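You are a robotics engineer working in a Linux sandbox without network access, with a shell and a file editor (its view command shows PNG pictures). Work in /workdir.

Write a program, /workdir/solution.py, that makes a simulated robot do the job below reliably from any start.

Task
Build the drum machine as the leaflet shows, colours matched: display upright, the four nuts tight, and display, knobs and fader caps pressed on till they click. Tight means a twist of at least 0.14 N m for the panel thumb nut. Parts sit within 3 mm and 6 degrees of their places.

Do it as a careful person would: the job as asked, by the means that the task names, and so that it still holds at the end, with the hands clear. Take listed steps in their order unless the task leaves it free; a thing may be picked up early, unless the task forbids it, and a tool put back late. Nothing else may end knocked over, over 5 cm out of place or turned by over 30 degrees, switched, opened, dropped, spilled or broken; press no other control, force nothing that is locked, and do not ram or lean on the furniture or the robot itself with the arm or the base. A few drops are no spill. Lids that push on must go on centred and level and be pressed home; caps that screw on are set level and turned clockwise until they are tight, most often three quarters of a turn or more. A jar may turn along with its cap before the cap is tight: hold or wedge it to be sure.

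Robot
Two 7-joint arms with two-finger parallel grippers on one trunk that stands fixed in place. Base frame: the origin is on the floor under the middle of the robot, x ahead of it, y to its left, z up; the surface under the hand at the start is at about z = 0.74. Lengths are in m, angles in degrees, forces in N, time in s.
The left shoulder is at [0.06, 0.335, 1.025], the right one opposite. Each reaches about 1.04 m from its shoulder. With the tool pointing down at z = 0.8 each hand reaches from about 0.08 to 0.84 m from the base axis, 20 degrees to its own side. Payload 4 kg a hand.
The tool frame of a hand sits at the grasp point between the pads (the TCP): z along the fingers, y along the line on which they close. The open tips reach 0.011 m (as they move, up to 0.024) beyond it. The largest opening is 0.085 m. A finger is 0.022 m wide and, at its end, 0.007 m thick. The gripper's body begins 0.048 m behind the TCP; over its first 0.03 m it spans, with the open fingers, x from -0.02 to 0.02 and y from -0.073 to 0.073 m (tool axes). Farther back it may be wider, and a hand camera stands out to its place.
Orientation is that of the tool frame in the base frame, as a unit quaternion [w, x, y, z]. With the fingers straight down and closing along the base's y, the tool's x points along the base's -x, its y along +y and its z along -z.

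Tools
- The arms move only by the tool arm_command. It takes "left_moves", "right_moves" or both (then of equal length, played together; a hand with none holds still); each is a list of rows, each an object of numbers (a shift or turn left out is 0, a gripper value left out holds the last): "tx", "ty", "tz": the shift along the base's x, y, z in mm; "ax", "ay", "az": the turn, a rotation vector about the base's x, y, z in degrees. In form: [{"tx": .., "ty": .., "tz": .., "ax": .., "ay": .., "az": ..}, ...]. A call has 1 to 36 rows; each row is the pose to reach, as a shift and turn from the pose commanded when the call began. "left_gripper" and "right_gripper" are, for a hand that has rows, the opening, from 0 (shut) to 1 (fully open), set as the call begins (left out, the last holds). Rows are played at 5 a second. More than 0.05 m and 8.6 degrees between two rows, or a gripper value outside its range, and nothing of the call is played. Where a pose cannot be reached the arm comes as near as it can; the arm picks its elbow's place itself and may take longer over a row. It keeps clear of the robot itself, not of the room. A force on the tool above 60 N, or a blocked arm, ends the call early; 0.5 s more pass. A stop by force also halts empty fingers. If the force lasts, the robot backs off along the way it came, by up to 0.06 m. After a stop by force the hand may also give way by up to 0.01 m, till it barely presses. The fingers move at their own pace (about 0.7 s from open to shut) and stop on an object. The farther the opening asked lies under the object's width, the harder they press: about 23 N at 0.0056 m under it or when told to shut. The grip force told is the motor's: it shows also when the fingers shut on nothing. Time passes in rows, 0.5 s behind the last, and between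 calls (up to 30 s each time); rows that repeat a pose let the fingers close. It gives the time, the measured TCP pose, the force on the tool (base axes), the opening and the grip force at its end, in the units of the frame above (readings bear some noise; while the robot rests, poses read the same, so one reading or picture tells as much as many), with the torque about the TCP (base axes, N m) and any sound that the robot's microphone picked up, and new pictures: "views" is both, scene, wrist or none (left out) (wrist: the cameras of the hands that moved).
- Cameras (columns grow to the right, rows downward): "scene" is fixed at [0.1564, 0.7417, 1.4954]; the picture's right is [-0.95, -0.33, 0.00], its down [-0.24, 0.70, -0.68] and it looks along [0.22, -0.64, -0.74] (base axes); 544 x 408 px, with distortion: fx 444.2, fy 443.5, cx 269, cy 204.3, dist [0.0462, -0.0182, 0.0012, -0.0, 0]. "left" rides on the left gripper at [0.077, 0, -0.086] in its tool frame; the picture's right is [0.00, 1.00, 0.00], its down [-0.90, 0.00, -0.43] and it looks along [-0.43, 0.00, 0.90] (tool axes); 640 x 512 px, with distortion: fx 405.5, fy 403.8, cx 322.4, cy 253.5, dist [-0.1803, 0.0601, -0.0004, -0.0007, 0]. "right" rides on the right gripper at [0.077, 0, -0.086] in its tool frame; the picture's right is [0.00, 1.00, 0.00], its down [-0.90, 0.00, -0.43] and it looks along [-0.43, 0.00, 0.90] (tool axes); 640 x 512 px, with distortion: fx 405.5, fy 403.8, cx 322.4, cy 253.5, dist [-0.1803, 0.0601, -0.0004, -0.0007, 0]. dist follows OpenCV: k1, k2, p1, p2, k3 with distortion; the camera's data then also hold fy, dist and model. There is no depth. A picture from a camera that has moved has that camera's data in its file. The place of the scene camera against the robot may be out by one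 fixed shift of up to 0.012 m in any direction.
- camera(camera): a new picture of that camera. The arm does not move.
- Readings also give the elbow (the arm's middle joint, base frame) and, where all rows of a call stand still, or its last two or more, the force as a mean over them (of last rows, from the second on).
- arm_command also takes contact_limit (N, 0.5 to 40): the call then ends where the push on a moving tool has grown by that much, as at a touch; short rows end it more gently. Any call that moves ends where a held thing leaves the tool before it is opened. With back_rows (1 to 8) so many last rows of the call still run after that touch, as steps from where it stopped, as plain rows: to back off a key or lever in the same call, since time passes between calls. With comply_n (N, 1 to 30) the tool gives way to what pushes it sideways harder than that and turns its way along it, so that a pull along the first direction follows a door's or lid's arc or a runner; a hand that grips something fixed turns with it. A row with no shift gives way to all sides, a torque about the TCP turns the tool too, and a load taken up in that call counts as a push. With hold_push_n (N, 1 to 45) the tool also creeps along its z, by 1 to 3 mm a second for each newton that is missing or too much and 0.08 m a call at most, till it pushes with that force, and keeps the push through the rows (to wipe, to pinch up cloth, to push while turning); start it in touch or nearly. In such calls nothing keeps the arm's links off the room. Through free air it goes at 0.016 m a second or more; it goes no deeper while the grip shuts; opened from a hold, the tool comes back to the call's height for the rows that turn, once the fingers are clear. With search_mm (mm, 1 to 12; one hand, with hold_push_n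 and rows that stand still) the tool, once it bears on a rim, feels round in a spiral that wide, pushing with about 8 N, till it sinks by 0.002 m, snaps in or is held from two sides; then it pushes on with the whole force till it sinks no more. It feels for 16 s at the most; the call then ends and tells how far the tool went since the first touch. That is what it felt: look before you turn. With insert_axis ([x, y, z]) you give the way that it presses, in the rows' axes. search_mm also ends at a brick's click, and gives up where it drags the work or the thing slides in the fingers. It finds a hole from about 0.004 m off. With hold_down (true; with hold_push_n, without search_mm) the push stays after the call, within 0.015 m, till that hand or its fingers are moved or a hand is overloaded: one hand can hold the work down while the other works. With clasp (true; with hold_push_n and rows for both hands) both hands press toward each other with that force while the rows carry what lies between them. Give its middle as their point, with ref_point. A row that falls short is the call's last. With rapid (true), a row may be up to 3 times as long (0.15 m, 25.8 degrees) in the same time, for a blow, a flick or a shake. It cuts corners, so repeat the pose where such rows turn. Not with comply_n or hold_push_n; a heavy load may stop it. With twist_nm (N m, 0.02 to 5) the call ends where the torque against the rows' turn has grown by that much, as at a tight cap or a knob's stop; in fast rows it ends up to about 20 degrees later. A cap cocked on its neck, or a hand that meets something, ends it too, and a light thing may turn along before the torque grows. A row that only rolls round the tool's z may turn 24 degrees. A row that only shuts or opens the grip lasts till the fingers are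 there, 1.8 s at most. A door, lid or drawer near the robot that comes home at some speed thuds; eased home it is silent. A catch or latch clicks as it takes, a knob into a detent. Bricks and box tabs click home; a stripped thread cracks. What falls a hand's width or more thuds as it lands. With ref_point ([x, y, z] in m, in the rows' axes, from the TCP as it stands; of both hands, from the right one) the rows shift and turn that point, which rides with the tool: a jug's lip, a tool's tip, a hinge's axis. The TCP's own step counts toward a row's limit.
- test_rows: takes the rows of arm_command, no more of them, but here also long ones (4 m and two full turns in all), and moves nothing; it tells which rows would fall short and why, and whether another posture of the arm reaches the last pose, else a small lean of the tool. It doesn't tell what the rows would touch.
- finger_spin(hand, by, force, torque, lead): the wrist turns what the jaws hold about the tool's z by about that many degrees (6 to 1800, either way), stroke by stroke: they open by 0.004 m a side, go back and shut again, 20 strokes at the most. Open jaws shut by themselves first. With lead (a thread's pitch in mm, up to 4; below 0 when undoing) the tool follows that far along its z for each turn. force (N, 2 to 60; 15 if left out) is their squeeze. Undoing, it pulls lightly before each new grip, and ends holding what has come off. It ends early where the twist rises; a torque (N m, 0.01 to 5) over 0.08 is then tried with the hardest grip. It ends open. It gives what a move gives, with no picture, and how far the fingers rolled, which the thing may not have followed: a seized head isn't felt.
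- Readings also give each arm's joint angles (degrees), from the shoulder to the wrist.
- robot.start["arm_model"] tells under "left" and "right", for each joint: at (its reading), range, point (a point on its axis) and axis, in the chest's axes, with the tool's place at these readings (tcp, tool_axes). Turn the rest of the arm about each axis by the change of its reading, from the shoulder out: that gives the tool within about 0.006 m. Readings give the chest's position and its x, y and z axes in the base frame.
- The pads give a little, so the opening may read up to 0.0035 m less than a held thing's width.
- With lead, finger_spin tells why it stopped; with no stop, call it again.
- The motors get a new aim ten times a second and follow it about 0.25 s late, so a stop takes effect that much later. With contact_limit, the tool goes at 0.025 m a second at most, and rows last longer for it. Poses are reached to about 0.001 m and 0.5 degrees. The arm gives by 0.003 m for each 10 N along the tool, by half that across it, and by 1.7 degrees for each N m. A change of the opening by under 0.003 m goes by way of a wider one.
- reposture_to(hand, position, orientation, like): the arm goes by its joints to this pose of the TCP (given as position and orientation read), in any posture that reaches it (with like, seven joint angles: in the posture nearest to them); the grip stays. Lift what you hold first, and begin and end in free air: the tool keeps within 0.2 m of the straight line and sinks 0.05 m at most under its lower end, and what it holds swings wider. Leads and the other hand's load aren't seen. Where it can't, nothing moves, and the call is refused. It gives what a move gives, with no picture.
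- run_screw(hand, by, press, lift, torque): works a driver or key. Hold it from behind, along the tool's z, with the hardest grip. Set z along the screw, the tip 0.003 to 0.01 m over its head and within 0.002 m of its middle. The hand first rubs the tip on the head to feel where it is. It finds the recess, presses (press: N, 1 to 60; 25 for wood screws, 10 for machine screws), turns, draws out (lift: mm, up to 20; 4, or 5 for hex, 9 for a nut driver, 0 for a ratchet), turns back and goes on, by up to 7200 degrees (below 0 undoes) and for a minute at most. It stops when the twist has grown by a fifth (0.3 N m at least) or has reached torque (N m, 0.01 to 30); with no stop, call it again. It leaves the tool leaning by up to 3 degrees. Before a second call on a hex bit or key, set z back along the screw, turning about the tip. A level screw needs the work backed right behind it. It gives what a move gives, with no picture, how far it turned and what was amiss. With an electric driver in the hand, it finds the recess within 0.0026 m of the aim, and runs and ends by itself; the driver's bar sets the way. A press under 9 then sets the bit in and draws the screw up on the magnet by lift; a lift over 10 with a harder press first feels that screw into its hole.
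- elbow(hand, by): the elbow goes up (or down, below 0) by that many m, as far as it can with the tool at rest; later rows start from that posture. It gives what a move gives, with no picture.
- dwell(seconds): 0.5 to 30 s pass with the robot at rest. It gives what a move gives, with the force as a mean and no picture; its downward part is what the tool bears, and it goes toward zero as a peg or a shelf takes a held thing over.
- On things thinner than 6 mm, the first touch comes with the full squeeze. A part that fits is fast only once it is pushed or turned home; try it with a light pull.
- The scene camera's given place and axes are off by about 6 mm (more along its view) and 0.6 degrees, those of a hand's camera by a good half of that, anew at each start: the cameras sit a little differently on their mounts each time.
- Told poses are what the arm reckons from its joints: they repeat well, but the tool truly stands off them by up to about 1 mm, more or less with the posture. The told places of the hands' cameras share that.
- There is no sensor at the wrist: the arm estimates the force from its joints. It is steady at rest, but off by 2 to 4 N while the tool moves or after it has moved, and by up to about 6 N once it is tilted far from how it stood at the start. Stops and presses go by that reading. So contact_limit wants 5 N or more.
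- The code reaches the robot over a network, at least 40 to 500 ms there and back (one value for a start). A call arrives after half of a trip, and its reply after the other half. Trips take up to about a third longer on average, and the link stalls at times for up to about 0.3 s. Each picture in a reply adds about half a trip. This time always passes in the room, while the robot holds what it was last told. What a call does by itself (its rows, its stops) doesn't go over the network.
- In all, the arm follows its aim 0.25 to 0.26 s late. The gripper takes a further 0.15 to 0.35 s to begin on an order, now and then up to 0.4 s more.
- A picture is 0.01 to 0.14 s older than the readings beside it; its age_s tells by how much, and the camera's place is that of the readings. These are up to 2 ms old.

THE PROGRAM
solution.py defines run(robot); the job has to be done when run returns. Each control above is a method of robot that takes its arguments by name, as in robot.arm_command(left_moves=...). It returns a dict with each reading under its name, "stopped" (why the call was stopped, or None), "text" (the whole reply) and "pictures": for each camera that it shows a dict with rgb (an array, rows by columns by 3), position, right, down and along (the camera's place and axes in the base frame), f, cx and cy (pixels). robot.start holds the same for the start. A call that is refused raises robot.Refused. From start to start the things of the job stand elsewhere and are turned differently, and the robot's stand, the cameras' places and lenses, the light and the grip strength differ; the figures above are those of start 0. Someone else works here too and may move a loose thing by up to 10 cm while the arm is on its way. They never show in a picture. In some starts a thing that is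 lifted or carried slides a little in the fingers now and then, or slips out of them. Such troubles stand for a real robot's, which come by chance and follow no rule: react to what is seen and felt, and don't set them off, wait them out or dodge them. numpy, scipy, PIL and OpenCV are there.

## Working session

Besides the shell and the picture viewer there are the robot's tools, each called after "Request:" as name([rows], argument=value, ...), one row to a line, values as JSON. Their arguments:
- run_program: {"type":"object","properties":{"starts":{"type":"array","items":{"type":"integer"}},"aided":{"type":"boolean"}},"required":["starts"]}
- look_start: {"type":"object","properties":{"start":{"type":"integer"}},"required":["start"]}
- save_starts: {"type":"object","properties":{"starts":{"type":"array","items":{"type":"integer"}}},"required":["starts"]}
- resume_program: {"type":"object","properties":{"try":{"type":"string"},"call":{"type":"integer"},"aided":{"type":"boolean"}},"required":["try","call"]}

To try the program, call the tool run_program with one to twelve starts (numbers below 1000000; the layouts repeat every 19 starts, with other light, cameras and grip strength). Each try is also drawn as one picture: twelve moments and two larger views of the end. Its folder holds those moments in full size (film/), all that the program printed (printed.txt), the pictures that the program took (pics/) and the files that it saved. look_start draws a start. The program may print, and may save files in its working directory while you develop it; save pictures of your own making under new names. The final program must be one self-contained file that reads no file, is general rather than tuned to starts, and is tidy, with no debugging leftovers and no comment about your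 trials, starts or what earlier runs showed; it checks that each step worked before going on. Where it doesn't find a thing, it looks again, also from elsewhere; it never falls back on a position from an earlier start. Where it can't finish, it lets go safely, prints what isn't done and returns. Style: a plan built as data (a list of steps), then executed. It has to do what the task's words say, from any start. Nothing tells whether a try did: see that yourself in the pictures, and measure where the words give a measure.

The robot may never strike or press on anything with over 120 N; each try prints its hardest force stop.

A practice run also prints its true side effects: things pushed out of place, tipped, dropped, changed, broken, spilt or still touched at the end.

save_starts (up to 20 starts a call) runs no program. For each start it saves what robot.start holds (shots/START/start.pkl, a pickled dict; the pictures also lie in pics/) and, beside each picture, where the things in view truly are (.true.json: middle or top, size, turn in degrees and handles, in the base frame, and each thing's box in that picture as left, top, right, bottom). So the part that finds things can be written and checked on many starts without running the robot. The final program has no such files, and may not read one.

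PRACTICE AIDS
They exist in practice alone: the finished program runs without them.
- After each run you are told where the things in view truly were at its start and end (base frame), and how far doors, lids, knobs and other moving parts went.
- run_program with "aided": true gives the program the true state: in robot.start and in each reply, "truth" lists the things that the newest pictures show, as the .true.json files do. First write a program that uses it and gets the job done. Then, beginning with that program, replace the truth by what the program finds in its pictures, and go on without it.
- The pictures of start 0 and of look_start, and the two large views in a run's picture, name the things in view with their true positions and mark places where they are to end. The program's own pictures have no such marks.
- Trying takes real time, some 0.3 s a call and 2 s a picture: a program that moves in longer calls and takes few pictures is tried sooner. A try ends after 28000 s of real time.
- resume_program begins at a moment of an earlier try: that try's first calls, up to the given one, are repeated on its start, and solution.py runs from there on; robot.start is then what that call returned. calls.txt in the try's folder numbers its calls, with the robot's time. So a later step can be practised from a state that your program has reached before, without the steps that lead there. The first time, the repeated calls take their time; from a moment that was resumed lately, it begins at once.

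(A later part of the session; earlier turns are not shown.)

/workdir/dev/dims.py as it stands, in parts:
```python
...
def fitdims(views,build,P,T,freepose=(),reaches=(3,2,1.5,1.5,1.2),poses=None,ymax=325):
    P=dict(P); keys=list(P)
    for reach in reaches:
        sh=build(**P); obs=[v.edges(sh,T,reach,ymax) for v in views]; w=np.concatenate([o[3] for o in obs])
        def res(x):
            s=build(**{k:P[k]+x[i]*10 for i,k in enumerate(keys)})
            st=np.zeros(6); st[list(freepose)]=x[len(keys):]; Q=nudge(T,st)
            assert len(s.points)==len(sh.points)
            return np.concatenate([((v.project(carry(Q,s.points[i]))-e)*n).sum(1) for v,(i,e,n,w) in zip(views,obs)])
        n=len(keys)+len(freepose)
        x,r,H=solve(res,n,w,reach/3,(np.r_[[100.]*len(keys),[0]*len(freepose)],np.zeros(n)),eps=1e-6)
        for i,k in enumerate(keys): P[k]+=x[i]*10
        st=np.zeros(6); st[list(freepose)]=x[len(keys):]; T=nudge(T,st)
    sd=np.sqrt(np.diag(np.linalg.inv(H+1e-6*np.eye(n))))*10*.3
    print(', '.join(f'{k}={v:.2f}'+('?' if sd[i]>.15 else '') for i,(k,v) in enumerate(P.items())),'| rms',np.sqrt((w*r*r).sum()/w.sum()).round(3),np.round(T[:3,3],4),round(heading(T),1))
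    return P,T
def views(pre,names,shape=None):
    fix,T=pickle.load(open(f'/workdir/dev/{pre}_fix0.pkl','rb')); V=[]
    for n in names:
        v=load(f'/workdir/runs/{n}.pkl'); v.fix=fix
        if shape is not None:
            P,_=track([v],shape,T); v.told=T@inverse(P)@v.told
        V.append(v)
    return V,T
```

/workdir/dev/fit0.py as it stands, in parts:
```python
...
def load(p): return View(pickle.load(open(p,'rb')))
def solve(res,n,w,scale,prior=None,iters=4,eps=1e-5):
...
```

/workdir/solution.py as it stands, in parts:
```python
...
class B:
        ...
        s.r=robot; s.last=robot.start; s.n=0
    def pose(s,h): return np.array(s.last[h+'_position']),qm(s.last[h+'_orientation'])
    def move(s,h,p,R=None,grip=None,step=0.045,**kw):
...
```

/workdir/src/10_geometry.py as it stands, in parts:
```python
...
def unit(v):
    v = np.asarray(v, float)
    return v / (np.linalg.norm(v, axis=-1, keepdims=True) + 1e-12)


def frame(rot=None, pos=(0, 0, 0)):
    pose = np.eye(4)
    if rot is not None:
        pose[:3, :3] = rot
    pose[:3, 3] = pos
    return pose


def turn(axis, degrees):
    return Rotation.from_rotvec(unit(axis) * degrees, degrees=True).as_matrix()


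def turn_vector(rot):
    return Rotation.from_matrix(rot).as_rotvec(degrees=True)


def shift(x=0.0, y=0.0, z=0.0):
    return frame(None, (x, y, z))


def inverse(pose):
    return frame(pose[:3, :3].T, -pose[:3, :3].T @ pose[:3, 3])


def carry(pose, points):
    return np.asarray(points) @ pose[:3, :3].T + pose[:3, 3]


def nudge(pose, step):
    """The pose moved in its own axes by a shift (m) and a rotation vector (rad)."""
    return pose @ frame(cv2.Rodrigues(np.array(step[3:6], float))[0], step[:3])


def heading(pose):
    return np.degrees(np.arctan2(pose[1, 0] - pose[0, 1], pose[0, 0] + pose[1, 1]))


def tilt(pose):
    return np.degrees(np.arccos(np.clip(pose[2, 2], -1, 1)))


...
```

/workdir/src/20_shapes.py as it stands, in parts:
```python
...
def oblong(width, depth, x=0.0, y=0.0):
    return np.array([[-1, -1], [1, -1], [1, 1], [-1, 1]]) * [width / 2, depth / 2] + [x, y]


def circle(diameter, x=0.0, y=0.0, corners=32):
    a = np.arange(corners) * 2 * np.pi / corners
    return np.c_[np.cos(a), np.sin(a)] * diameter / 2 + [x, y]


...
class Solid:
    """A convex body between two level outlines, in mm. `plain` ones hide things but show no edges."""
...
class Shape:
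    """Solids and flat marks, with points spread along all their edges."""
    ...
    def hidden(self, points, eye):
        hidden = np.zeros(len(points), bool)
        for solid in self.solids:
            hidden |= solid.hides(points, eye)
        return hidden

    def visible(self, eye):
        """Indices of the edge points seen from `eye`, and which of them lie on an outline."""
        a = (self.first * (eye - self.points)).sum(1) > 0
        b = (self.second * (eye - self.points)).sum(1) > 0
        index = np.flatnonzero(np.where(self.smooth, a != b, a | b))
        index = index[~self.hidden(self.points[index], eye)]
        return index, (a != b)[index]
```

View /workdir/view/a.png

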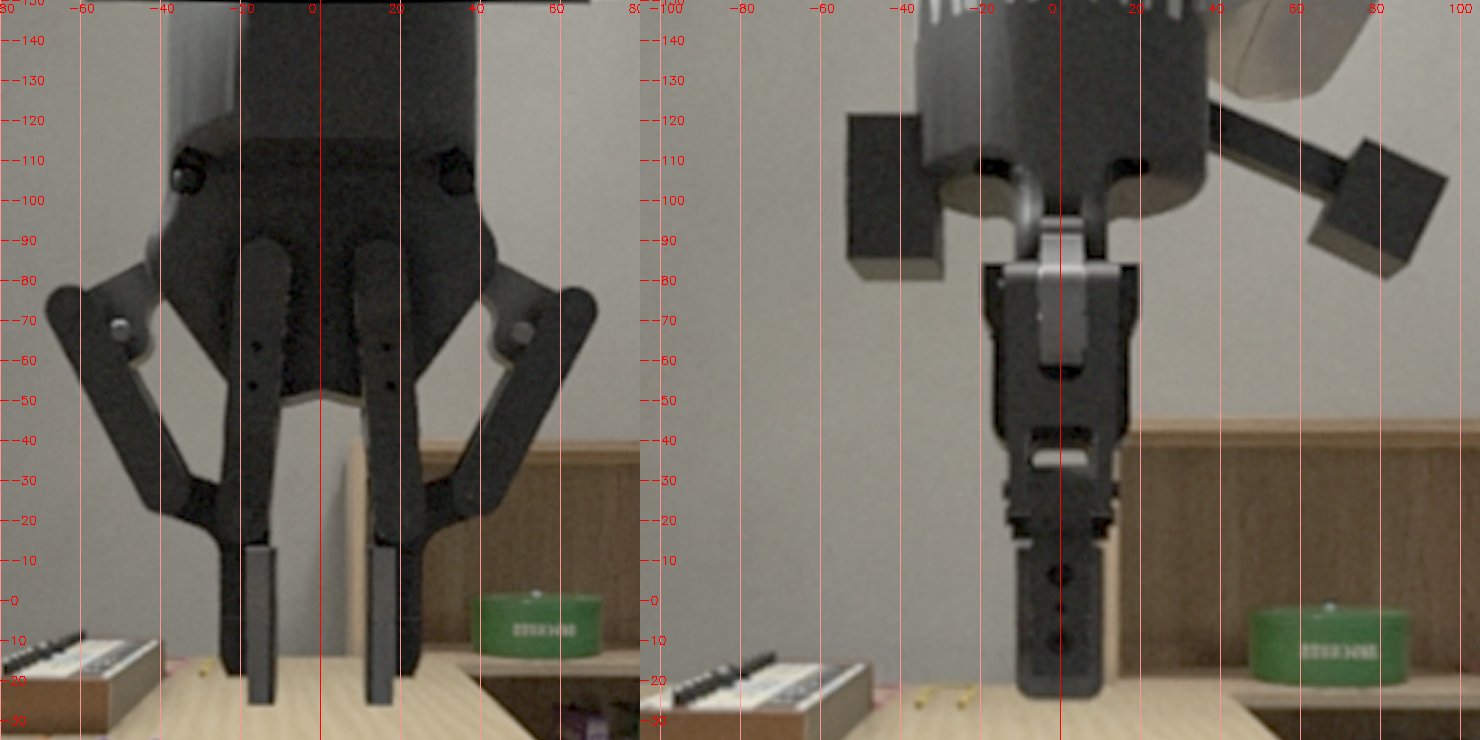

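```bash
cd /workdir
cat > src/25_kit.py <<'E'


# ---------------------------------------------------------------- the kit, in mm
# Axes as in the leaflet's view from above: x to the right, y to the rear, z up.
# Board and panel have their origin in the middle of the top face, the rest in the middle of the foot.

POSTS = [(-112, 72), (112, 72), (112, -72), (-112, -72)]
PAD_COLUMNS = {"red": -72, "orange": -28, "yellow": 16}
PAD_ROWS = {"rear": -6, "front": -50}
STEMS = [(x, y) for y in PAD_ROWS.values() for x in PAD_COLUMNS.values()]
SHAFTS = {"red": (-74, 46), "yellow": (-40, 46), "green": (-6, 46), "blue": (28, 46)}
HEADER = (69, 46)
LEVERS = {"low": (47, -40), "mid": (68, -12), "high": (89, -28)}
BOARD_IN_CASE, PANEL_IN_CASE = 11, 25


def peg(outline, tip, bottom, shoulder, top):
    return [Solid(outline, bottom, shoulder), Solid(outline, shoulder, top, tip)]


def case_shape():
    solids = [Solid(oblong(10, 172, x, 0), 0, 25) for x in (-130, 130)]
    solids += [Solid(oblong(250, 3, 0, y), 0, 22) for y in (-83.5, 83.5)]
    solids += [Solid(oblong(3, 164, x, 0), 0, 22) for x in (-123.5, 123.5)]
    solids += [Solid(oblong(244, 164), 0, 3, plain=True)]
    for x, y in POSTS:
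        solids += [Solid(circle(10.4, x, y, 6), 3, 9, plain=True)] + peg(circle(5, x, y), circle(3, x, y), 9, 38, 40)
    return Shape(solids, spacing=2)


def board_shape():
    solids = [Solid(oblong(240, 160), -2, 0), Solid(oblong(22, 7, *HEADER), 0, 6)]
    solids += [Solid(oblong(16, 7, x, 21), 0, 2) for x in (-60, -20, 20)]
    for at in STEMS:
        solids += peg(oblong(13, 13, *at), oblong(9.2, 9.2, *at), 0, 4.5, 8.4)
    for at in SHAFTS.values():
        solids += [Solid(oblong(13.8, 13.8, *at), 0, 7)] + peg(circle(5.8, *at), circle(3.6, *at), 7, 24, 27.8)
    for x, y in LEVERS.values():
        solids += [Solid(oblong(8.8, 55.8, x, -28), 0, 7.8), Solid(oblong(2.8, 5.8, x, y), 7.8, 23.2)]
    return Shape(solids, [(circle(6, *at), 0, 1) for at in POSTS], spacing=2.5)


def panel_shape():
    solids = [Solid(oblong(250, 170), -3, 0)]
    for x in (-112, 112):
        solids += [Solid(oblong(8, 68, x, 0), 21, 29, plain=True)]
        solids += [Solid(oblong(8, 8, x, y), 0, 21, plain=True) for y in (-30, 30)]
    marks = [circle(5.2, *at) for at in POSTS] + [oblong(28.1, 28.1, *at) for at in STEMS]
    marks += [circle(d, *at) for at in SHAFTS.values() for d in (9, 21.2, 25.8)]
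    marks += [oblong(38.4, 24.4, *HEADER)] + [oblong(5.4, 47.5, x, -28) for x, _ in LEVERS.values()]
    return Shape(solids, [(m, 0, 1) for m in marks], spacing=2.5)


CASE, BOARD, PANEL = case_shape(), board_shape(), panel_shape()
PAD = Shape([Solid(oblong(31.2, 31.2), 0, 2.5)] + peg(oblong(25.9, 25.9), oblong(22.4, 22.4), 2.5, 17.2, 20.7), spacing=1.2)
DISPLAY = Shape([Solid(oblong(35.6, 21.6), 0, 17.5)], [(oblong(30.2, 2.5, 0, -8), 17.5, 1)], spacing=1)
NUT = Shape([Solid(circle(11.7), 0, 4), Solid(circle(19.5), 4, 12.8)], [(circle(5.4), 12.8, 1), (circle(5.4), 0, -1)], spacing=0.8)
KNOB = Shape([Solid(circle(17.5), 0, 17)], spacing=0.8)
CAP = Shape([Solid(oblong(11.6, 19.6), 0, 15)], [(oblong(11, 2), 15, 1)], spacing=0.8)


# ---------------------------------------------------------------- the gripper, in its tool frame

STROKE = 0.085


def tip_reach(width):
    """How far the finger tips stand beyond the TCP at this opening."""
    return 0.0237 - 0.0572 + np.sqrt(0.0572 ** 2 - (width / 2 - 0.007) ** 2)


def finger_shape(width):
    tip, half = tip_reach(width) / MM, width / 2 / MM
    solids = []
    for side in (-1, 1):
        pad = side * (half + 3.3)
        solids += peg(oblong(22, 6.6, 0, pad), oblong(18, 6.6, 0, pad), tip - 37.5, tip - 2.5, tip)
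        solids += [Solid(oblong(15, 7, 0, side * (half + 10.1)), tip - 42, tip - 6.5, plain=True),
                   Solid(oblong(38, 75, 0, side * 40), tip - 95, tip - 38, oblong(28, 24, 0, side * (half + 12.5)), plain=True)]
    return Shape(solids, spacing=1)
E
cat > src/30_camera.py <<'E'


# ---------------------------------------------------------------- pictures and model fitting

class View:
    """One picture of a hand camera, with the camera's place and the fingers that stand in it."""

    def __init__(self, picture, arm):
        self.arm, self.rgb = arm, picture["rgb"]
        self.lens = np.array([[picture["f"], 0, picture["cx"]], [0, picture["fy"], picture["cy"]], [0, 0, 1]])
        self.dist = np.array(picture["dist"], float)
        self.told = camera_frame(picture)
        self.tool = self.told @ inverse(arm.mount)
        self.fingers = finger_shape(arm.width)
        self.tone = cv2.GaussianBlur(16 * np.sqrt(self.rgb.astype(np.float32) + 4), (0, 0), 0.6)

    @property
    def pose(self):
        return self.told @ self.arm.mount_error

    @property
    def eye(self):
        return self.pose[:3, 3]

    def pixels(self, points):
        """Pixels of points that are given in the camera's frame."""
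        x, y = np.moveaxis(points[..., :2] / np.maximum(points[..., 2:], 1e-3), -1, 0)
        k1, k2, p1, p2, k3 = self.dist
        r = x * x + y * y
        gain = 1 + r * (k1 + r * (k2 + r * k3))
        bent = np.stack([x * gain + 2 * p1 * x * y + p2 * (r + 2 * x * x), y * gain + p1 * (r + 2 * y * y) + 2 * p2 * x * y], -1)
        return bent * self.lens.diagonal()[:2] + self.lens[:2, 2]

    def project(self, points):
        return self.pixels(carry(inverse(self.pose), points))

    def rays(self, pixels):
        flat = cv2.undistortPointsIter(np.asarray(pixels, float).reshape(-1, 1, 2), self.lens, self.dist, None, None,
                                       (cv2.TERM_CRITERIA_COUNT, 20, 0))[:, 0]
        return unit(np.c_[flat, np.ones(len(flat))]) @ self.pose[:3, :3].T

    def on_level(self, pixels, z):
        rays = self.rays(pixels)
        return self.eye + rays * (z - self.eye[2]) / np.minimum(rays[:, 2:], -1e-3)

    def in_frame(self, pixels, margin=4):
        size = np.array(self.rgb.shape[1::-1])
        return ((pixels > margin) & (pixels < size - 1 - margin)).all(-1)

    def shows(self, points):
        """Which points lie in the picture and not behind a finger."""
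        to_tool = inverse(self.tool)
        return self.in_frame(self.project(points)) & ~self.fingers.hidden(carry(to_tool, points), carry(to_tool, self.eye))

    def sample(self, image, pixels):
        pixels = pixels.astype(np.float32)
        return cv2.remap(image, pixels[..., 0], pixels[..., 1], cv2.INTER_CUBIC, borderMode=cv2.BORDER_REPLICATE)

    def edges(self, shape, pose, reach, cover=()):
        """Where the picture has edges within `reach` pixels of those of the posed shape."""
        index, outline = shape.visible(carry(inverse(pose), self.eye))
        points = carry(pose, shape.points[index])
        keep = self.in_frame(self.project(points)) if shape is self.fingers else self.shows(points)
        for other, place in cover:
            keep &= ~other.hidden(carry(inverse(place), points), carry(inverse(place), self.eye))
        index, outline, points = index[keep], outline[keep], points[keep]
        if not len(index):
            return Edges(self, np.zeros((0, 3)), np.zeros((0, 2)), np.zeros((0, 2)), np.zeros(0), outline)
        pixels = self.project(points)
        along = unit(self.project(points + 1e-4 * shape.along[index] @ pose[:3, :3].T) - pixels)
        across = along[:, ::-1] * [-1, 1]
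        steps = np.arange(-reach - 1, reach + 1.01, 0.5)
        line = pixels[:, None] + steps[:, None] * across[:, None]
        profile = sum(self.sample(self.tone, line + k * along[:, None]) for k in (-1, 0, 1)) / 3
        slope = np.linalg.norm(profile[:, 2:] - profile[:, :-2], axis=2)
        before, here, after, steps = slope[:, :-2], slope[:, 1:-1], slope[:, 2:], steps[2:-2]
        merit = np.where((here >= before) & (here > after), np.minimum(here, 25) * np.exp(-(steps / reach) ** 2), 0)
        best = np.arange(len(index)), merit.argmax(1)
        weight = np.clip((here[best] - 4) / 12, 0, 1) * (merit[best] > 0)
        fine = 0.25 * (before - after)[best] / np.minimum((before - 2 * here + after)[best], -1e-6)
        offset = np.where(weight > 0, steps[best[1]] + fine, 0)
        return Edges(self, shape.points[index], pixels + offset[:, None] * across, across, weight, outline)


@dataclass
class Edges:
    view: View
    points: np.ndarray
    found: np.ndarray
    across: np.ndarray
    weight: np.ndarray
    outline: np.ndarray

    def misses(self, pose, camera=None):
        seen = carry(inverse(self.view.pose if camera is None else camera) @ pose, self.points)
        return ((self.view.pixels(seen) - self.found) * self.across).sum(1)


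def camera_frame(picture):
    u, _, vt = np.linalg.svd(np.c_[picture["right"], picture["down"], picture["along"]])
    return frame(u @ vt, picture["position"])


def robust_step(misses, weight, scale, stiffness, drift=0.0):
    """One Gauss-Newton step that discounts outliers; `stiffness` pulls `drift` back to zero."""
    count = len(stiffness)
    start = misses(np.zeros(count))
    slopes = np.stack([(misses(probe) - start) / 1e-5 for probe in 1e-5 * np.eye(count)], 1)
    step = np.zeros(count)
    for _ in range(4):
        weighted = slopes.T * (weight / (1 + ((start + slopes @ step) / scale) ** 2))
        step = -np.linalg.solve(weighted @ slopes + np.diag(stiffness), weighted @ start + stiffness * drift)
    return step


FREE = np.array([1e4, 1e4, 1e4, 3, 3, 3])
FLAT = np.array([1e4, 1e4, 1e12, 1e9, 1e9, 3])
LEVEL = np.array([1e4, 1e4, 1e4, 1e9, 1e9, 3])


def track(views, shape, pose, reaches=(4, 3, 2, 1.5), stiffness=FREE, cover=()):
    """Fits the shape's edges to the pictures; gives the pose and the share of its edges that were found there."""
    for reach in reaches:
        found = [view.edges(shape, pose, reach, cover) for view in views]
        weight = np.concatenate([e.weight for e in found])
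        if weight.sum() < 8:
            return pose, 0.0
        step = robust_step(lambda s: np.concatenate([e.misses(nudge(pose, s)) for e in found]), weight, reach / 3, stiffness)
        pose = nudge(pose, step)
    misses = np.concatenate([e.misses(pose) for e in found])
    return pose, float(np.mean(weight * np.exp(-0.5 * (misses / 0.7) ** 2)))


def calibrate(arm, views, shape, pose):
    """Finds how the hand's camera truly sits on its mount, from its own fingers and one thing seen from several sides."""
    stiffness = np.r_[[2e5] * 3, [1e5] * 3, FREE]
    for reach in (12, 9, 6, 4, 3, 2, 1.5, 1.5):
        things = [view.edges(shape, pose, reach) for view in views]
        fingers = [view.edges(view.fingers, view.tool, reach) for view in views]

        def misses(step):
            error, moved = nudge(arm.mount_error, step[:6]), nudge(pose, step[6:])
            return np.concatenate([e.misses(moved, e.view.told @ error) for e in things] +
                                  [e.misses(e.view.tool, e.view.told @ error) for e in fingers])

        weight = np.concatenate([e.weight for e in things] + [e.weight * e.outline for e in fingers])
        drift = np.r_[arm.mount_error[:3, 3], np.radians(turn_vector(arm.mount_error[:3, :3])), np.zeros(6)]
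        step = robust_step(misses, weight, reach / 3, stiffness, drift)
        arm.mount_error, pose = nudge(arm.mount_error, step[:6]), nudge(pose, step[6:])
    return track(views, shape, pose, (1.5,))
E
cat > src/50_arm.py <<'E'


# ---------------------------------------------------------------- the arms

DOWN = np.diag([-1.0, 1.0, -1.0])
EASY_POSTURE = np.array([0.0, 30, -15, 90, 0, 60, 0])


def downward(pos, yaw=0.0, pitch=0.0):
    """A tool pose that points down. At yaw 0 the camera is on the robot's side; a pitch lowers it."""
    return frame(turn(Z, yaw) @ turn(Y, -pitch) @ DOWN, pos)


class Arm:
    def __init__(self, robot, name):
        self.robot, self.name = robot, name
        self.side = 1 if name == "left" else -1
        start, model = robot.start, robot.start["arm_model"][name]
        chest = frame(np.array(start["chest axes"]).T, start["chest position"])
        self.zero, self.limits = np.array(model["at"]), np.array(model["range"])
        self.pivots, self.axes = carry(chest, model["point"]), unit(model["axis"]) @ chest[:3, :3].T
        self.home = chest @ frame(Rotation.from_matrix(np.array(model["tool_axes"]).T).as_matrix(), model["tcp"])
        self.read(start)
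        self.aim, self.steady = self.pose, 3
        self.mount = inverse(self.pose) @ camera_frame(start["pictures"][name])
        self.mount_error = np.eye(4)

    def read(self, reply):
        w, x, y, z = reply[f"{self.name}_orientation"]
        self.pose = frame(Rotation.from_quat([x, y, z, w]).as_matrix(), reply[f"{self.name}_position"])
        self.joints = np.array(reply[f"{self.name}_joint angles"])
        self.force = np.array(reply[f"{self.name}_contact_force"])
        self.width = reply[f"{self.name}_grip_width"]
        self.reply = reply

    def chain(self, joints):
        """The tool's pose, and each joint's pivot and axis, at these joint angles."""
        total, pivots, axes = np.eye(4), [], []
        for pivot, axis, angle in zip(self.pivots, self.axes, np.radians(joints - self.zero)):
            pivots.append(carry(total, pivot))
            axes.append(total[:3, :3] @ axis)
            rot = cv2.Rodrigues(axis * angle)[0]
            total = total @ frame(rot, pivot - rot @ pivot)
        return total @ self.home, np.array(pivots), np.array(axes)

    def posture(self, pose, seed=None):
        """Joint angles with the elbow up that reach the pose well within the limits, or None."""
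        wrist = pose[:3, 3] - pose[:3, 2] * np.linalg.norm(self.home[:3, 3] - self.pivots[5])
        if not 0.262 < np.linalg.norm(wrist - self.pivots[1]) < 0.722:
            return None
        joints = np.array(EASY_POSTURE if seed is None else seed, float)
        for count in range(60):
            tool, pivots, axes = self.chain(joints)
            error = np.r_[pose[:3, 3] - tool[:3, 3], 0.3 * np.cross(tool[:3, 2], pose[:3, 2])]
            if np.linalg.norm(error) < 3e-4 and count > 8:
                break
            swing = axes - np.outer(axes @ tool[:3, 2], tool[:3, 2])
            slopes = np.c_[np.cross(axes, tool[:3, 3] - pivots), 0.3 * swing][:6].T
            solver = slopes.T @ np.linalg.inv(slopes @ slopes.T + 1e-5 * np.eye(6))
            wish = np.radians(EASY_POSTURE - joints)[:6] * [0, 0, 0.5, 0, 0.05, 0] * (count < 12)
            step = solver @ (error - slopes @ wish) + wish
            joints[:6] += np.degrees(step / max(1, np.abs(step).max() / 0.35))
        else:
            return None
        joints[6] += turn_vector(pose[:3, :3] @ tool[:3, :3].T) @ axes[6]
        if seed is None:
            joints[6] = (joints[6] + 180) % 360 - 180
        return joints if ((joints > self.limits[:, 0] + 4) & (joints < self.limits[:, 1] - 4)).all() else None

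    def swing_to(self, pose, joints=None):
        """Goes to the pose by the joints, in a fresh posture."""
        joints = self.posture(pose) if joints is None else joints
        x, y, z, w = Rotation.from_matrix(pose[:3, :3]).as_quat()
        self.read(self.robot.reposture_to(hand=self.name, position=pose[:3, 3].tolist(), orientation=[w, x, y, z], like=joints.tolist()))
        self.aim, self.steady = self.pose, 1

    def rows(self, poses, stride):
        path, last = [], self.aim
        for pose in poses:
            travel, spin = pose[:3, 3] - last[:3, 3], turn_vector(pose[:3, :3] @ last[:3, :3].T)
            count = int(max(1, np.ceil(np.linalg.norm(travel) / stride), np.ceil(np.linalg.norm(spin) / 8.4)))
            path += [frame(turn(spin, np.linalg.norm(spin) * k) @ last[:3, :3], last[:3, 3] + travel * k)
                     for k in np.arange(1, count + 1) / count]
            last = pose
        return path

    def go(self, *poses, width=None, stride=0.04, look=False, **options):
        """Moves through the poses; gives the reason for a stop, or None."""
        path = self.rows(poses or [self.aim], stride)
        while path:
            part, path = path[:36], path[36:]
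            rows = [np.r_[(p[:3, 3] - self.aim[:3, 3]) / MM, turn_vector(p[:3, :3] @ self.aim[:3, :3].T)] for p in part]
            order = {f"{self.name}_moves": [dict(zip(("tx", "ty", "tz", "ax", "ay", "az"), row.tolist())) for row in rows]}
            if width is not None:
                order[f"{self.name}_gripper"] = float(np.clip(width / STROKE, 0, 1))
            if look and not path:
                order["views"] = "wrist"
            self.read(self.robot.arm_command(**order, **options))
            self.follow(part[-1], self.reply["stopped"] or "hold_push_n" in options or "comply_n" in options)
            if self.reply["stopped"]:
                break
        return self.reply["stopped"]

    def follow(self, wanted, broken):
        """Keeps track of the commanded pose: the joints stick a little, so readings scatter round it."""
        distance, angle = gap(wanted, self.pose)
        if broken or distance > 0.004 or angle > 2:
            self.aim, self.steady = self.pose, 0
        elif np.linalg.norm(self.force) > 6:
            self.aim = wanted
        else:
            self.steady = min(self.steady + 1, 6)
            off = inverse(wanted) @ self.pose
            self.aim = nudge(wanted, np.r_[off[:3, 3], np.radians(turn_vector(off[:3, :3]))] / self.steady)

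    def look(self, *poses, **options):
        """Moves through the poses, comes to rest and takes a picture."""
        last = poses[-1] if poses else self.aim
        if self.go(*poses, last, last, look=True, **options) and self.name not in self.reply["pictures"]:
            self.go(look=True)
        return View(self.reply["pictures"][self.name], self)
E
cat > dev/devkit.py <<'E'


# ---- dev helpers
import pickle, time as _time
_n=[0]
def keep(view,name):
    p=view.arm.reply['pictures'][view.arm.name]
    pickle.dump(dict(p,hand=view.arm.name,mount=view.arm.mount,fix=view.arm.mount_error,width=view.arm.width,time=view.arm.reply.get('time')),open(name+'.pkl','wb'))
    cv2.imwrite(name+'.png',view.rgb[:,:,::-1]); return view
def say(tag,arm):
    r=arm.reply; known=('left_','right_','chest','time','left joints','right joints')
    extra=[l for l in r['text'].split('\n') if not l.startswith(known)]
    print(f"[{r.get('time')}] {tag}: p",np.round(arm.pose[:3,3],4),'hd',round(heading(arm.pose@frame(DOWN)),2),'tilt',round(180-tilt(arm.pose),2),'F',arm.force,'T',r[arm.name+'_ft_torque'],'w',arm.width,r[arm.name+'_finger_force'],extra or '')
def ps(T): return f"{np.round(T[:3,3]*1000,2)} hd {heading(T):.2f} tilt {tilt(T):.2f}"
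E
cat > dev/exp1.py <<'E'
def orbit(arm,c,shape,T,tag):
    V=[]
    s=arm.side
    arm.swing_to(downward([c[0],c[1],0.93],0 if False else s*10))
    for i,(yaw,pitch,z) in enumerate(((10,0,.90),(70,20,.88),(130,0,.90),(190,0,.86),(90,-12,.90))):
        V.append(keep(arm.look(downward([c[0],c[1],z],s*yaw,pitch)),f'{tag}{i}'))
    T,q=calibrate(arm,V,shape,T); print(tag,ps(T),q,'fix',ps(arm.mount_error),turn_vector(arm.mount_error[:3,:3]))
    return T
def run(robot):
    L,R=Arm(robot,'left'),Arm(robot,'right')
    panel=orbit(R,(.547,-.25),PANEL,frame(turn(Z,-90),(.547,-.25,.764)),'cr')
    R.swing_to(downward([.3,-.55,1.0],-90)); print(R.joints)
    board=orbit(L,(.55,.33),BOARD,frame(turn(Z,-90),(.55,.33,.763)),'cl')
    V=[keep(L.look(downward([.53,.04,.90],yaw)),f'case{i}') for i,yaw in enumerate((90,0))]
    V.append(keep(L.look(downward([.58,.04,.90],0)),'case2'))
    case,q=track(V,CASE,frame(turn(Z,-90),(.53,.04,.7487)),(6,4,3,2,1.5)); print('case',ps(case),q)
    for v in V: print('  ',ps(track([v],CASE,case)[0]))
    grip=frame(turn(Z,90)@DOWN,(-.006,-.006,tip_reach(.057)+.0008))
    L.go(shift(z=.1)@board@grip,width=.065)
    v=keep(L.look(shift(z=.02)@board@grip),'pre'); board,q=track([v],BOARD,board); print('board',ps(board),q)
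    L.go(board@grip,stride=.005,contact_limit=8); say('down',L)
    L.go(width=0); say('shut',L)
    v=keep(L.look(),'held0'); b,q=track([v],BOARD,board); print('board',ps(b),q,'in hand',ps(inverse(b)@v.tool@frame(DOWN)))
    v=keep(L.look(shift(z=.045)@L.aim,stride=.01),'held1'); say('lift',L); b,q=track([v],BOARD,v.tool@inverse(grip)); print('board',ps(b),q,'in hand',ps(inverse(b)@v.tool@frame(DOWN)))
    grip=inverse(b)@v.tool
    seat=case@shift(z=.011)
    v=keep(L.look(shift(z=.048)@seat@grip),'held2'); say('over',L); b,q=track([v],BOARD,v.tool@inverse(grip)); print('board',ps(b),q,'in hand',ps(inverse(b)@v.tool@frame(DOWN)))
    grip=inverse(b)@v.tool
    v=keep(L.look(shift(z=.035)@seat@grip,stride=.005),'held3'); b,q=track([v],BOARD,v.tool@inverse(grip)); print('board in case',ps(inverse(case)@b),q)
    for z in(.032,.030,.028,.026,.02,.01,.004,.002,0,-.002):
        st=L.go(shift(z=z)@seat@grip,stride=.002,contact_limit=8); say(f'z{z}',L)
        if st: break
    v=keep(L.look(),'held4'); b,q=track([v],BOARD,v.tool@inverse(grip)); print('board in case',ps(inverse(case)@b),q)
    L.go(width=.065); say('open',L)
    v=keep(L.look(shift(z=.1)@L.aim),'after'); b,q=track([v],BOARD,b); print('board in case',ps(inverse(case)@b),q)
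E
cat > dev/build.sh <<'E'
#!/bin/bash
# usage: build.sh [experiment.py]
cd /workdir
if [ -n "$1" ]; then cat src/[0-8]*.py dev/devkit.py "$1" > solution.py; else cat src/*.py > solution.py; fi
python3 -m py_compile solution.py
E
chmod +x dev/build.sh; dev/build.sh dev/exp1.py
cat > dev/t_ik.py <<'E'
import sys,pickle,time,types; sys.path.insert(0,'/workdir')
from solution import *
r=types.SimpleNamespace(start=pickle.load(open('/workdir/shots/1/start.pkl','rb')))
for h in HANDS:
    a=Arm(r,h); s=a.side
    for p,y,pi in(((.55,.33*s,.9),10*s,0),((.3,.55*s,1),90*s,0),((.5,-.1*s,.8),90*s,0),((.4,.1*s,.78),90*s,45),((.4,.1*s,.78),90*s,-45),((.4,.1*s,.78),0,45),((.4,.1*s,.78),180,45),((.72,.1*s,.8),120*s,0)):
        t=time.time(); q=a.posture(downward(p,y,pi)); print(h,p,y,pi,None if q is None else (q.round(0),np.round(gap(a.chain(q)[0],downward(p,y,pi)),4)),round(time.time()-t,3))
E
python3 dev/t_ik.py
```

```text
left (0.55, 0.33, 0.9) 10 0 (array([ -9.,  33., -14.,  90.,   9.,  58., 162.]), array([0.0001, 0.0002])) 0.003
left (0.3, 0.55, 1) 90 0 (array([-54.,   6., -12., 109.,   1.,  65., 131.]), array([0.0001, 0.0011])) 0.003
left (0.5, -0.1, 0.8) 90 0 (array([ 38.,  56., -14.,  65.,  13.,  61.,  38.]), array([0.    , 0.0002])) 0.003
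left (0.4, 0.1, 0.78) 90 45 (array([ 46.,  60., -13.,  80.,  34.,  84.,  16.]), array([0.    , 0.0001])) 0.003
left (0.4, 0.1, 0.78) 90 -45 (array([-18.,  51., -27., 126., -78.,  25., 167.]), array([0.0001, 0.    ])) 0.004
left (0.4, 0.1, 0.78) 0 45 None 0.003
left (0.4, 0.1, 0.78) 180 45 (array([ 15.,  65., -16.,  70.,  -5.,  88., -25.]), array([0.    , 0.0001])) 0.003
left (0.72, 0.1, 0.8) 120 0 (array([ 16.,  69., -13.,  33.,  13.,  78.,  37.]), array([0.    , 0.0001])) 0.003
right (0.55, -0.33, 0.9) -10 0 (array([ -9.,  33., -14.,  90.,   9.,  58., 162.]), array([0.0002, 0.0002])) 0.003
right (0.3, -0.55, 1) -90 0 (array([-54.,   6., -12., 109.,   1.,  65., 131.]), array([0.0001, 0.0011])) 0.003
right (0.5, 0.1, 0.8) -90 0 (array([ 38.,  56., -14.,  65.,  13.,  61.,  38.]), array([0.    , 0.0002])) 0.003
right (0.4, -0.1, 0.78) -90 45 (array([ 46.,  60., -13.,  80.,  34.,  84.,  16.]), array([0.    , 0.0001])) 0.003
right (0.4, -0.1, 0.78) -90 -45 (array([-18.,  51., -27., 126., -78.,  25., 167.]), array([0.0002, 0.    ])) 0.004
right (0.4, -0.1, 0.78) 0 45 None 0.003
right (0.4, -0.1, 0.78) 180 45 (array([ 15.,  65., -16.,  70.,  -5.,  88., -25.]), array([0.    , 0.0001])) 0.003
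right (0.72, -0.1, 0.8) -120 0 (array([ 16.,  69., -13.,  33.,  13.,  78.,  37.]), array([0.    , 0.0001])) 0.003
```

Request:
run_program(starts=[0])

```text
start 0: the program ran to its end; ended at 83 s after 37 calls; force stops 0; side effects: none; picture: runs/007_start0/film.png
truly, at the start (base frame, m): drum machine case middle [0.53, 0.04, 0.769], turned -90.0 degrees; drum circuit board middle [0.55, 0.33, 0.776], turned -90.0 degrees; red drum pad middle [0.305, 0.448, 0.757], turned 159.0 degrees; orange drum pad middle [0.427, 0.221, 0.759], turned -16.0 degrees; yellow drum pad middle [0.431, 0.428, 0.759], turned 123.0 degrees; red drum pad middle [0.396, 0.153, 0.759], turned -38.0 degrees; orange drum pad middle [0.358, 0.288, 0.759], turned 57.0 degrees; yellow drum pad middle [0.303, 0.034, 0.756], turned -179.0 degrees; drum machine panel middle [0.547, -0.25, 0.777], turned -90.0 degrees; tempo display middle [0.322, 0.084, 0.758], turned -174.0 degrees; panel thumb nut middle [0.41, 0.053, 0.755], turned -147.0 degrees; panel thumb nut middle [0.657, 0.084, 0.749], turned -89.0 degrees; panel thumb nut middle [0.416, -0.091, 0.755], turned -123.0 degrees; panel thumb nut middle [0.281, -0.159, 0.746], turned 68.0 degrees; red encoder knob middle [0.343, -0.055, 0.758], turned 15.0 degrees; yellow encoder knob middle [0.395, -0.158, 0.758], turned 6.0 degrees
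truly, at the end (base frame, m): drum machine case middle [0.53, 0.04, 0.769], turned -90.0 degrees; drum circuit board middle [0.53, 0.04, 0.776], turned -90.0 degrees; red drum pad middle [0.305, 0.448, 0.757], turned 159.0 degrees; orange drum pad middle [0.427, 0.221, 0.759], turned -16.0 degrees; yellow drum pad middle [0.431, 0.428, 0.759], turned 123.0 degrees; red drum pad middle [0.396, 0.153, 0.759], turned -38.0 degrees; orange drum pad middle [0.358, 0.288, 0.759], turned 57.0 degrees; yellow drum pad middle [0.303, 0.034, 0.756], turned -179.0 degrees; drum machine panel middle [0.547, -0.25, 0.777], turned -90.0 degrees; tempo display middle [0.322, 0.084, 0.758], turned -174.0 degrees; panel thumb nut middle [0.41, 0.053, 0.755], turned -147.0 degrees; panel thumb nut middle [0.657, 0.084, 0.749], turned -89.0 degrees; panel thumb nut middle [0.416, -0.091, 0.755], turned -123.0 degrees; red encoder knob middle [0.343, -0.055, 0.758], turned 15.0 degrees; yellow encoder knob middle [0.395, -0.158, 0.758], turned 6.0 degrees; green encoder knob middle [0.291, -0.074, 0.749], turned -78.0 degrees
90.10 tilt 2.18
board [549.98 329.98 762.99] hd -90.07 tilt 0.23 0.7373568905485532
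[54.1] down: p [0.5441 0.3362 0.7833] hd 0.11 tilt 0.11 F [1.2 0.4 1.8] T [0.01, 0.12, 0.15] w 0.0652 0.1 
[56.0] shut: p [0.5441 0.3361 0.7836] hd 0.0 tilt 0.41 F [1.5 1.1 1.3] T [0.01, -0.03, -0.08] w 0.0569 22.9 
board [550.08 329.99 763.21] hd -90.14 tilt 0.25 0.6627515423190203 in hand [-5.93 -5.98 20.79] hd 90.11 tilt 0.22
[59.6] lift: p [0.5441 0.3361 0.8284] hd 0.11 tilt 0.41 F [-1.3  0.2 -0.6] T [0.03, -0.22, -0.09] w 0.0569 22.8 
board [549.8  329.81 808.11] hd -90.10 tilt 0.28 0.6716325226041787 in hand [-5.95 -5.99 20.79] hd 90.13 tilt 0.21
[62.6] over: p [0.5249 0.0461 0.8302] hd -0.11 tilt 1.39 F [-0.5  1.2 -0.8] T [-0.26, 0.1, -0.11] w 0.0569 22.5 
board [530.03  39.73 809.48] hd -90.33 tilt 1.42 0.6848657379673568 in hand [-5.89 -5.77 20.68] hd 90.16 tilt 0.22
board in case [-0.41 -1.46 46.04] hd -0.32 tilt 0.22 0.6785204755847244
[66.1] z0.032: p [0.525  0.0456 0.8133] hd -0.11 tilt 1.39 F [-1.8  1.  -0.1] T [-0.12, -0.26, 0.09] w 0.0569 22.9 
[67.1] z0.03: p [0.5255 0.0458 0.8114] hd -0.11 tilt 2.03 F [ 0.   0.8 -1.2] T [-0.07, -0.14, 0.16] w 0.0569 23.0 
[68.1] z0.028: p [0.5253 0.0461 0.8101] hd -0.11 tilt 2.0 F [ 0.   0.1 -0.7] T [0.12, -0.06, 0.13] w 0.0569 22.3 
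[69.2] z0.026: p [0.5252 0.0456 0.8083] hd 0.23 tilt 1.64 F [-0.6 -0.3 -0.5] T [0.04, 0.02, -0.22] w 0.0569 22.9 
[70.8] z0.02: p [0.525  0.0461 0.8012] hd 0.34 tilt 1.89 F [-0.7  0.7 -0.8] T [-0.05, -0.04, 0.03] w 0.0569 23.0 
[72.6] z0.01: p [0.5252 0.0458 0.7919] hd 0.34 tilt 1.75 F [0.5 0.8 0.8] T [-0.03, 0.03, 0.08] w 0.0569 23.2 
[74.2] z0.004: p [0.5253 0.0457 0.7863] hd 0.34 tilt 1.75 F [-0.7  0.1 -0.4] T [-0.01, -0.03, -0.01] w 0.0569 22.8 
[75.4] z0.002: p [0.5253 0.0457 0.7845] hd 0.23 tilt 1.51 F [-1.3  0.3  1.7] T [-0.01, -0.33, -0.08] w 0.0569 22.6 
[76.5] z0: p [0.5249 0.0456 0.7835] hd 0.34 tilt 1.64 F [0.  2.9 2.1] T [-0.58, -0.26, -0.06] w 0.0569 22.9 
[77.9] z-0.002: p [0.5247 0.0455 0.7834] hd 0.23 tilt 1.62 F [-0.7  0.1  0.8] T [-0.02, -0.28, 0.05] w 0.0569 22.7 ["stopped in row 2 (left hand): the force on the tool changed by as much as was asked; the commanded pose now lies on the row's line, as far along as the tool got"]
board in case [ 0.41  0.08 13.29] hd 0.04 tilt 2.03 0.6942547945574287
[80.7] open: p [0.525  0.0454 0.7834] hd 0.23 tilt 1.62 F [-0.7  1.4  1. ] T [-0.25, -0.03, 0.0] w 0.0655 0.1 
board in case [ 0.39  0.45 12.94] hd 0.01 tilt 2.07 0.7923175461087437
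```

```bash
cd /workdir; head -8 runs/007_start0/printed.txt; cat > dev/dk.py <<'E'
import glob,pickle,types,sys
for _f in sorted(glob.glob('/workdir/src/[0-8]*.py')): exec(open(_f).read())
def load(path,fix=None):
    p=pickle.load(open('/workdir/runs/'+path+'.pkl','rb'))
    arm=types.SimpleNamespace(mount=p['mount'],mount_error=p['fix'] if fix is None else fix,width=p['width'],name=p['hand'])
    return View(p,arm)
def ps(T): return f"{np.round(T[:3,3]*1000,2)} hd {heading(T):.2f} tilt {tilt(T):.2f}"
def draw(v,items,sc=2,box=None,gamma=1):
    im=cv2.resize((255*(v.rgb[:,:,::-1]/255.)**gamma).astype(np.uint8),None,fx=sc,fy=sc,interpolation=cv2.INTER_CUBIC)
    for shape,pose in items:
        idx,_=shape.visible(carry(inverse(pose),v.eye)); P=carry(pose,shape.points[idx])
        if not len(P): continue
        for u in v.project(P[v.shows(P)]):
            cv2.circle(im,(int(round((u[0]+.5)*sc-.5)),int(round((u[1]+.5)*sc-.5))),0 if sc<4 else 1,(255,0,255),-1)
    if box is not None:
        im=cv2.copyMakeBorder(im,200*sc,200*sc,200*sc,200*sc,0); im=im[(box[1]+200)*sc:(box[3]+200)*sc,(box[0]+200)*sc:(box[2]+200)*sc]
    return im
def around(v,p,r): u=np.clip(v.project(np.array(p)),0,[640,512]).astype(int); return (u[0]-r,u[1]-r,u[0]+r,u[1]+r)
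def grid(ims,cols,path='/workdir/view/a.png'):
    H=max(i.shape[0] for i in ims);W=max(i.shape[1] for i in ims)
    ims=[np.pad(i,((0,H-i.shape[0]),(0,W-i.shape[1]),(0,0))) for i in ims]
    while len(ims)%cols: ims.append(np.zeros_like(ims[0]))
    cv2.imwrite(path,np.vstack([np.hstack(ims[i:i+cols]) for i in range(0,len(ims),cols)]))
def fitdims(views,build,P,T,freepose=(),reaches=(3,2,1.5,1.5,1.2),cover=()):
    P=dict(P); keys=list(P)
    for reach in reaches:
        sh=build(**P); obs=[v.edges(sh,T,reach,cover) for v in views]; w=np.concatenate([o.weight for o in obs])
        from scipy.spatial import cKDTree
        idx=[cKDTree(sh.points).query(o.points)[1] if len(o.points) else np.zeros(0,int) for o in obs]
        def res(x):
            s=build(**{k:P[k]+x[i] for i,k in enumerate(keys)})
            st=np.zeros(6); st[list(freepose)]=x[len(keys):]; Q=nudge(T,st)
            return np.concatenate([((v.project(carry(Q,s.points[i]))-o.found)*o.across).sum(1) for v,i,o in zip(views,idx,obs)])
        x=robust_step(res,w,reach/3,np.r_[[1.]*len(keys),FREE[list(freepose)]])
        for i,k in enumerate(keys): P[k]+=x[i]
        st=np.zeros(6); st[list(freepose)]=x[len(keys):]; T=nudge(T,st)
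    print(', '.join(f'{k}={v:.2f}' for k,v in P.items()),'|',ps(T))
    return P,T
E
cat > dev/dims5.py <<'E'
exec(open('/workdir/dev/dk.py').read())
V=[load(f'007_start0/case{i}') for i in range(3)]
fix=pickle.load(open('/workdir/dev/cl_fix0.pkl','rb'))[0]
for n in [f'case{i}' for i in range(4)]+['post']:
    V.append(View(pickle.load(open(f'/workdir/runs/004_start0/{n}.pkl','rb')),types.SimpleNamespace(mount=V[0].arm.mount,mount_error=fix,width=.085)))
T=frame(turn(Z,-90),(.5304,.04,.7487))
def b(cw,cx,cd,ch,wh,ow,od,iw,id,fl,hd,h1,d,h2,h3,d2):
    s=[Solid(oblong(cw,cd,x,0),0,ch) for x in(-cx,cx)]+[Solid(oblong(ow,(od-id)/2,0,y*(od+id)/4),0,wh) for y in(-1,1)]+[Solid(oblong((ow-iw)/2,id,x*(ow+iw)/4,0),0,wh) for x in(-1,1)]
    s+=[Solid(oblong(iw+1,id+1),0,fl,plain=True)]
    for x,y in POSTS: s+=[Solid(circle(hd,x,y,6),fl,h1)]+peg(circle(d,x,y),circle(d2,x,y),h1,h2,h3)
    return Shape(s,[(oblong(iw-.2,id-.2),fl+.1,1)],1.07)
P,T=fitdims(V,b,dict(cw=9.5,cx=130,cd=172,ch=24.8,wh=24,ow=250.5,od=170,iw=244,id=164,fl=4,hd=10.4,h1=12,d=5,h2=38,h3=40,d2=3),T,(0,1,5))
sh=b(**P)
grid([draw(V[i],[(sh,T)],4,around(V[i],carry(T,[x*MM,y*MM,.02]),50),.6) for i,(x,y) in((1,POSTS[0]),(0,POSTS[1]),(0,POSTS[0]),(2,POSTS[2]),(7,POSTS[3]),(3,POSTS[2]))],3)
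E
python3 dev/dims5.py
```

```text
cr [ 547.13 -249.11  765.03] hd -90.26 tilt 0.32 0.8583868693309459 fix [-1.68  2.15  0.16] hd 0.34 tilt 0.21 [0.07066461 0.19480283 0.33838665]
[-51.7   5.8  -9.5 109.5   0.9  64.7 131.8]
cl [550.72 329.89 762.83] hd -90.11 tilt 0.09 0.7734333224509652 fix [ 2.01 -3.34  1.63] hd 0.13 tilt 0.57 [-0.53227578  0.19141187  0.12867491]
case [529.85  39.96 749.9 ] hd -90.01 tilt 1.65 0.42208756054489954
   [529.44  40.57 748.69] hd -90.07 tilt 2.14
   [530.07  40.07 750.98] hd -90.03 tilt 1.30
   [529.74  40.   750.48] hd -90.10 tilt 2.18
board [549.98 329.98 762.99] hd -90.07 tilt 0.23 0.7373568905485532
cw=8.38, cx=130.64, cd=171.62, ch=24.46, wh=25.85, ow=250.40, od=170.02, iw=244.04, id=164.18, fl=6.74, hd=11.55, h1=11.70, d=5.36, h2=37.73, h3=40.18, d2=3.21 | [530.76  40.01 748.7 ] hd -90.04 tilt 0.00
```

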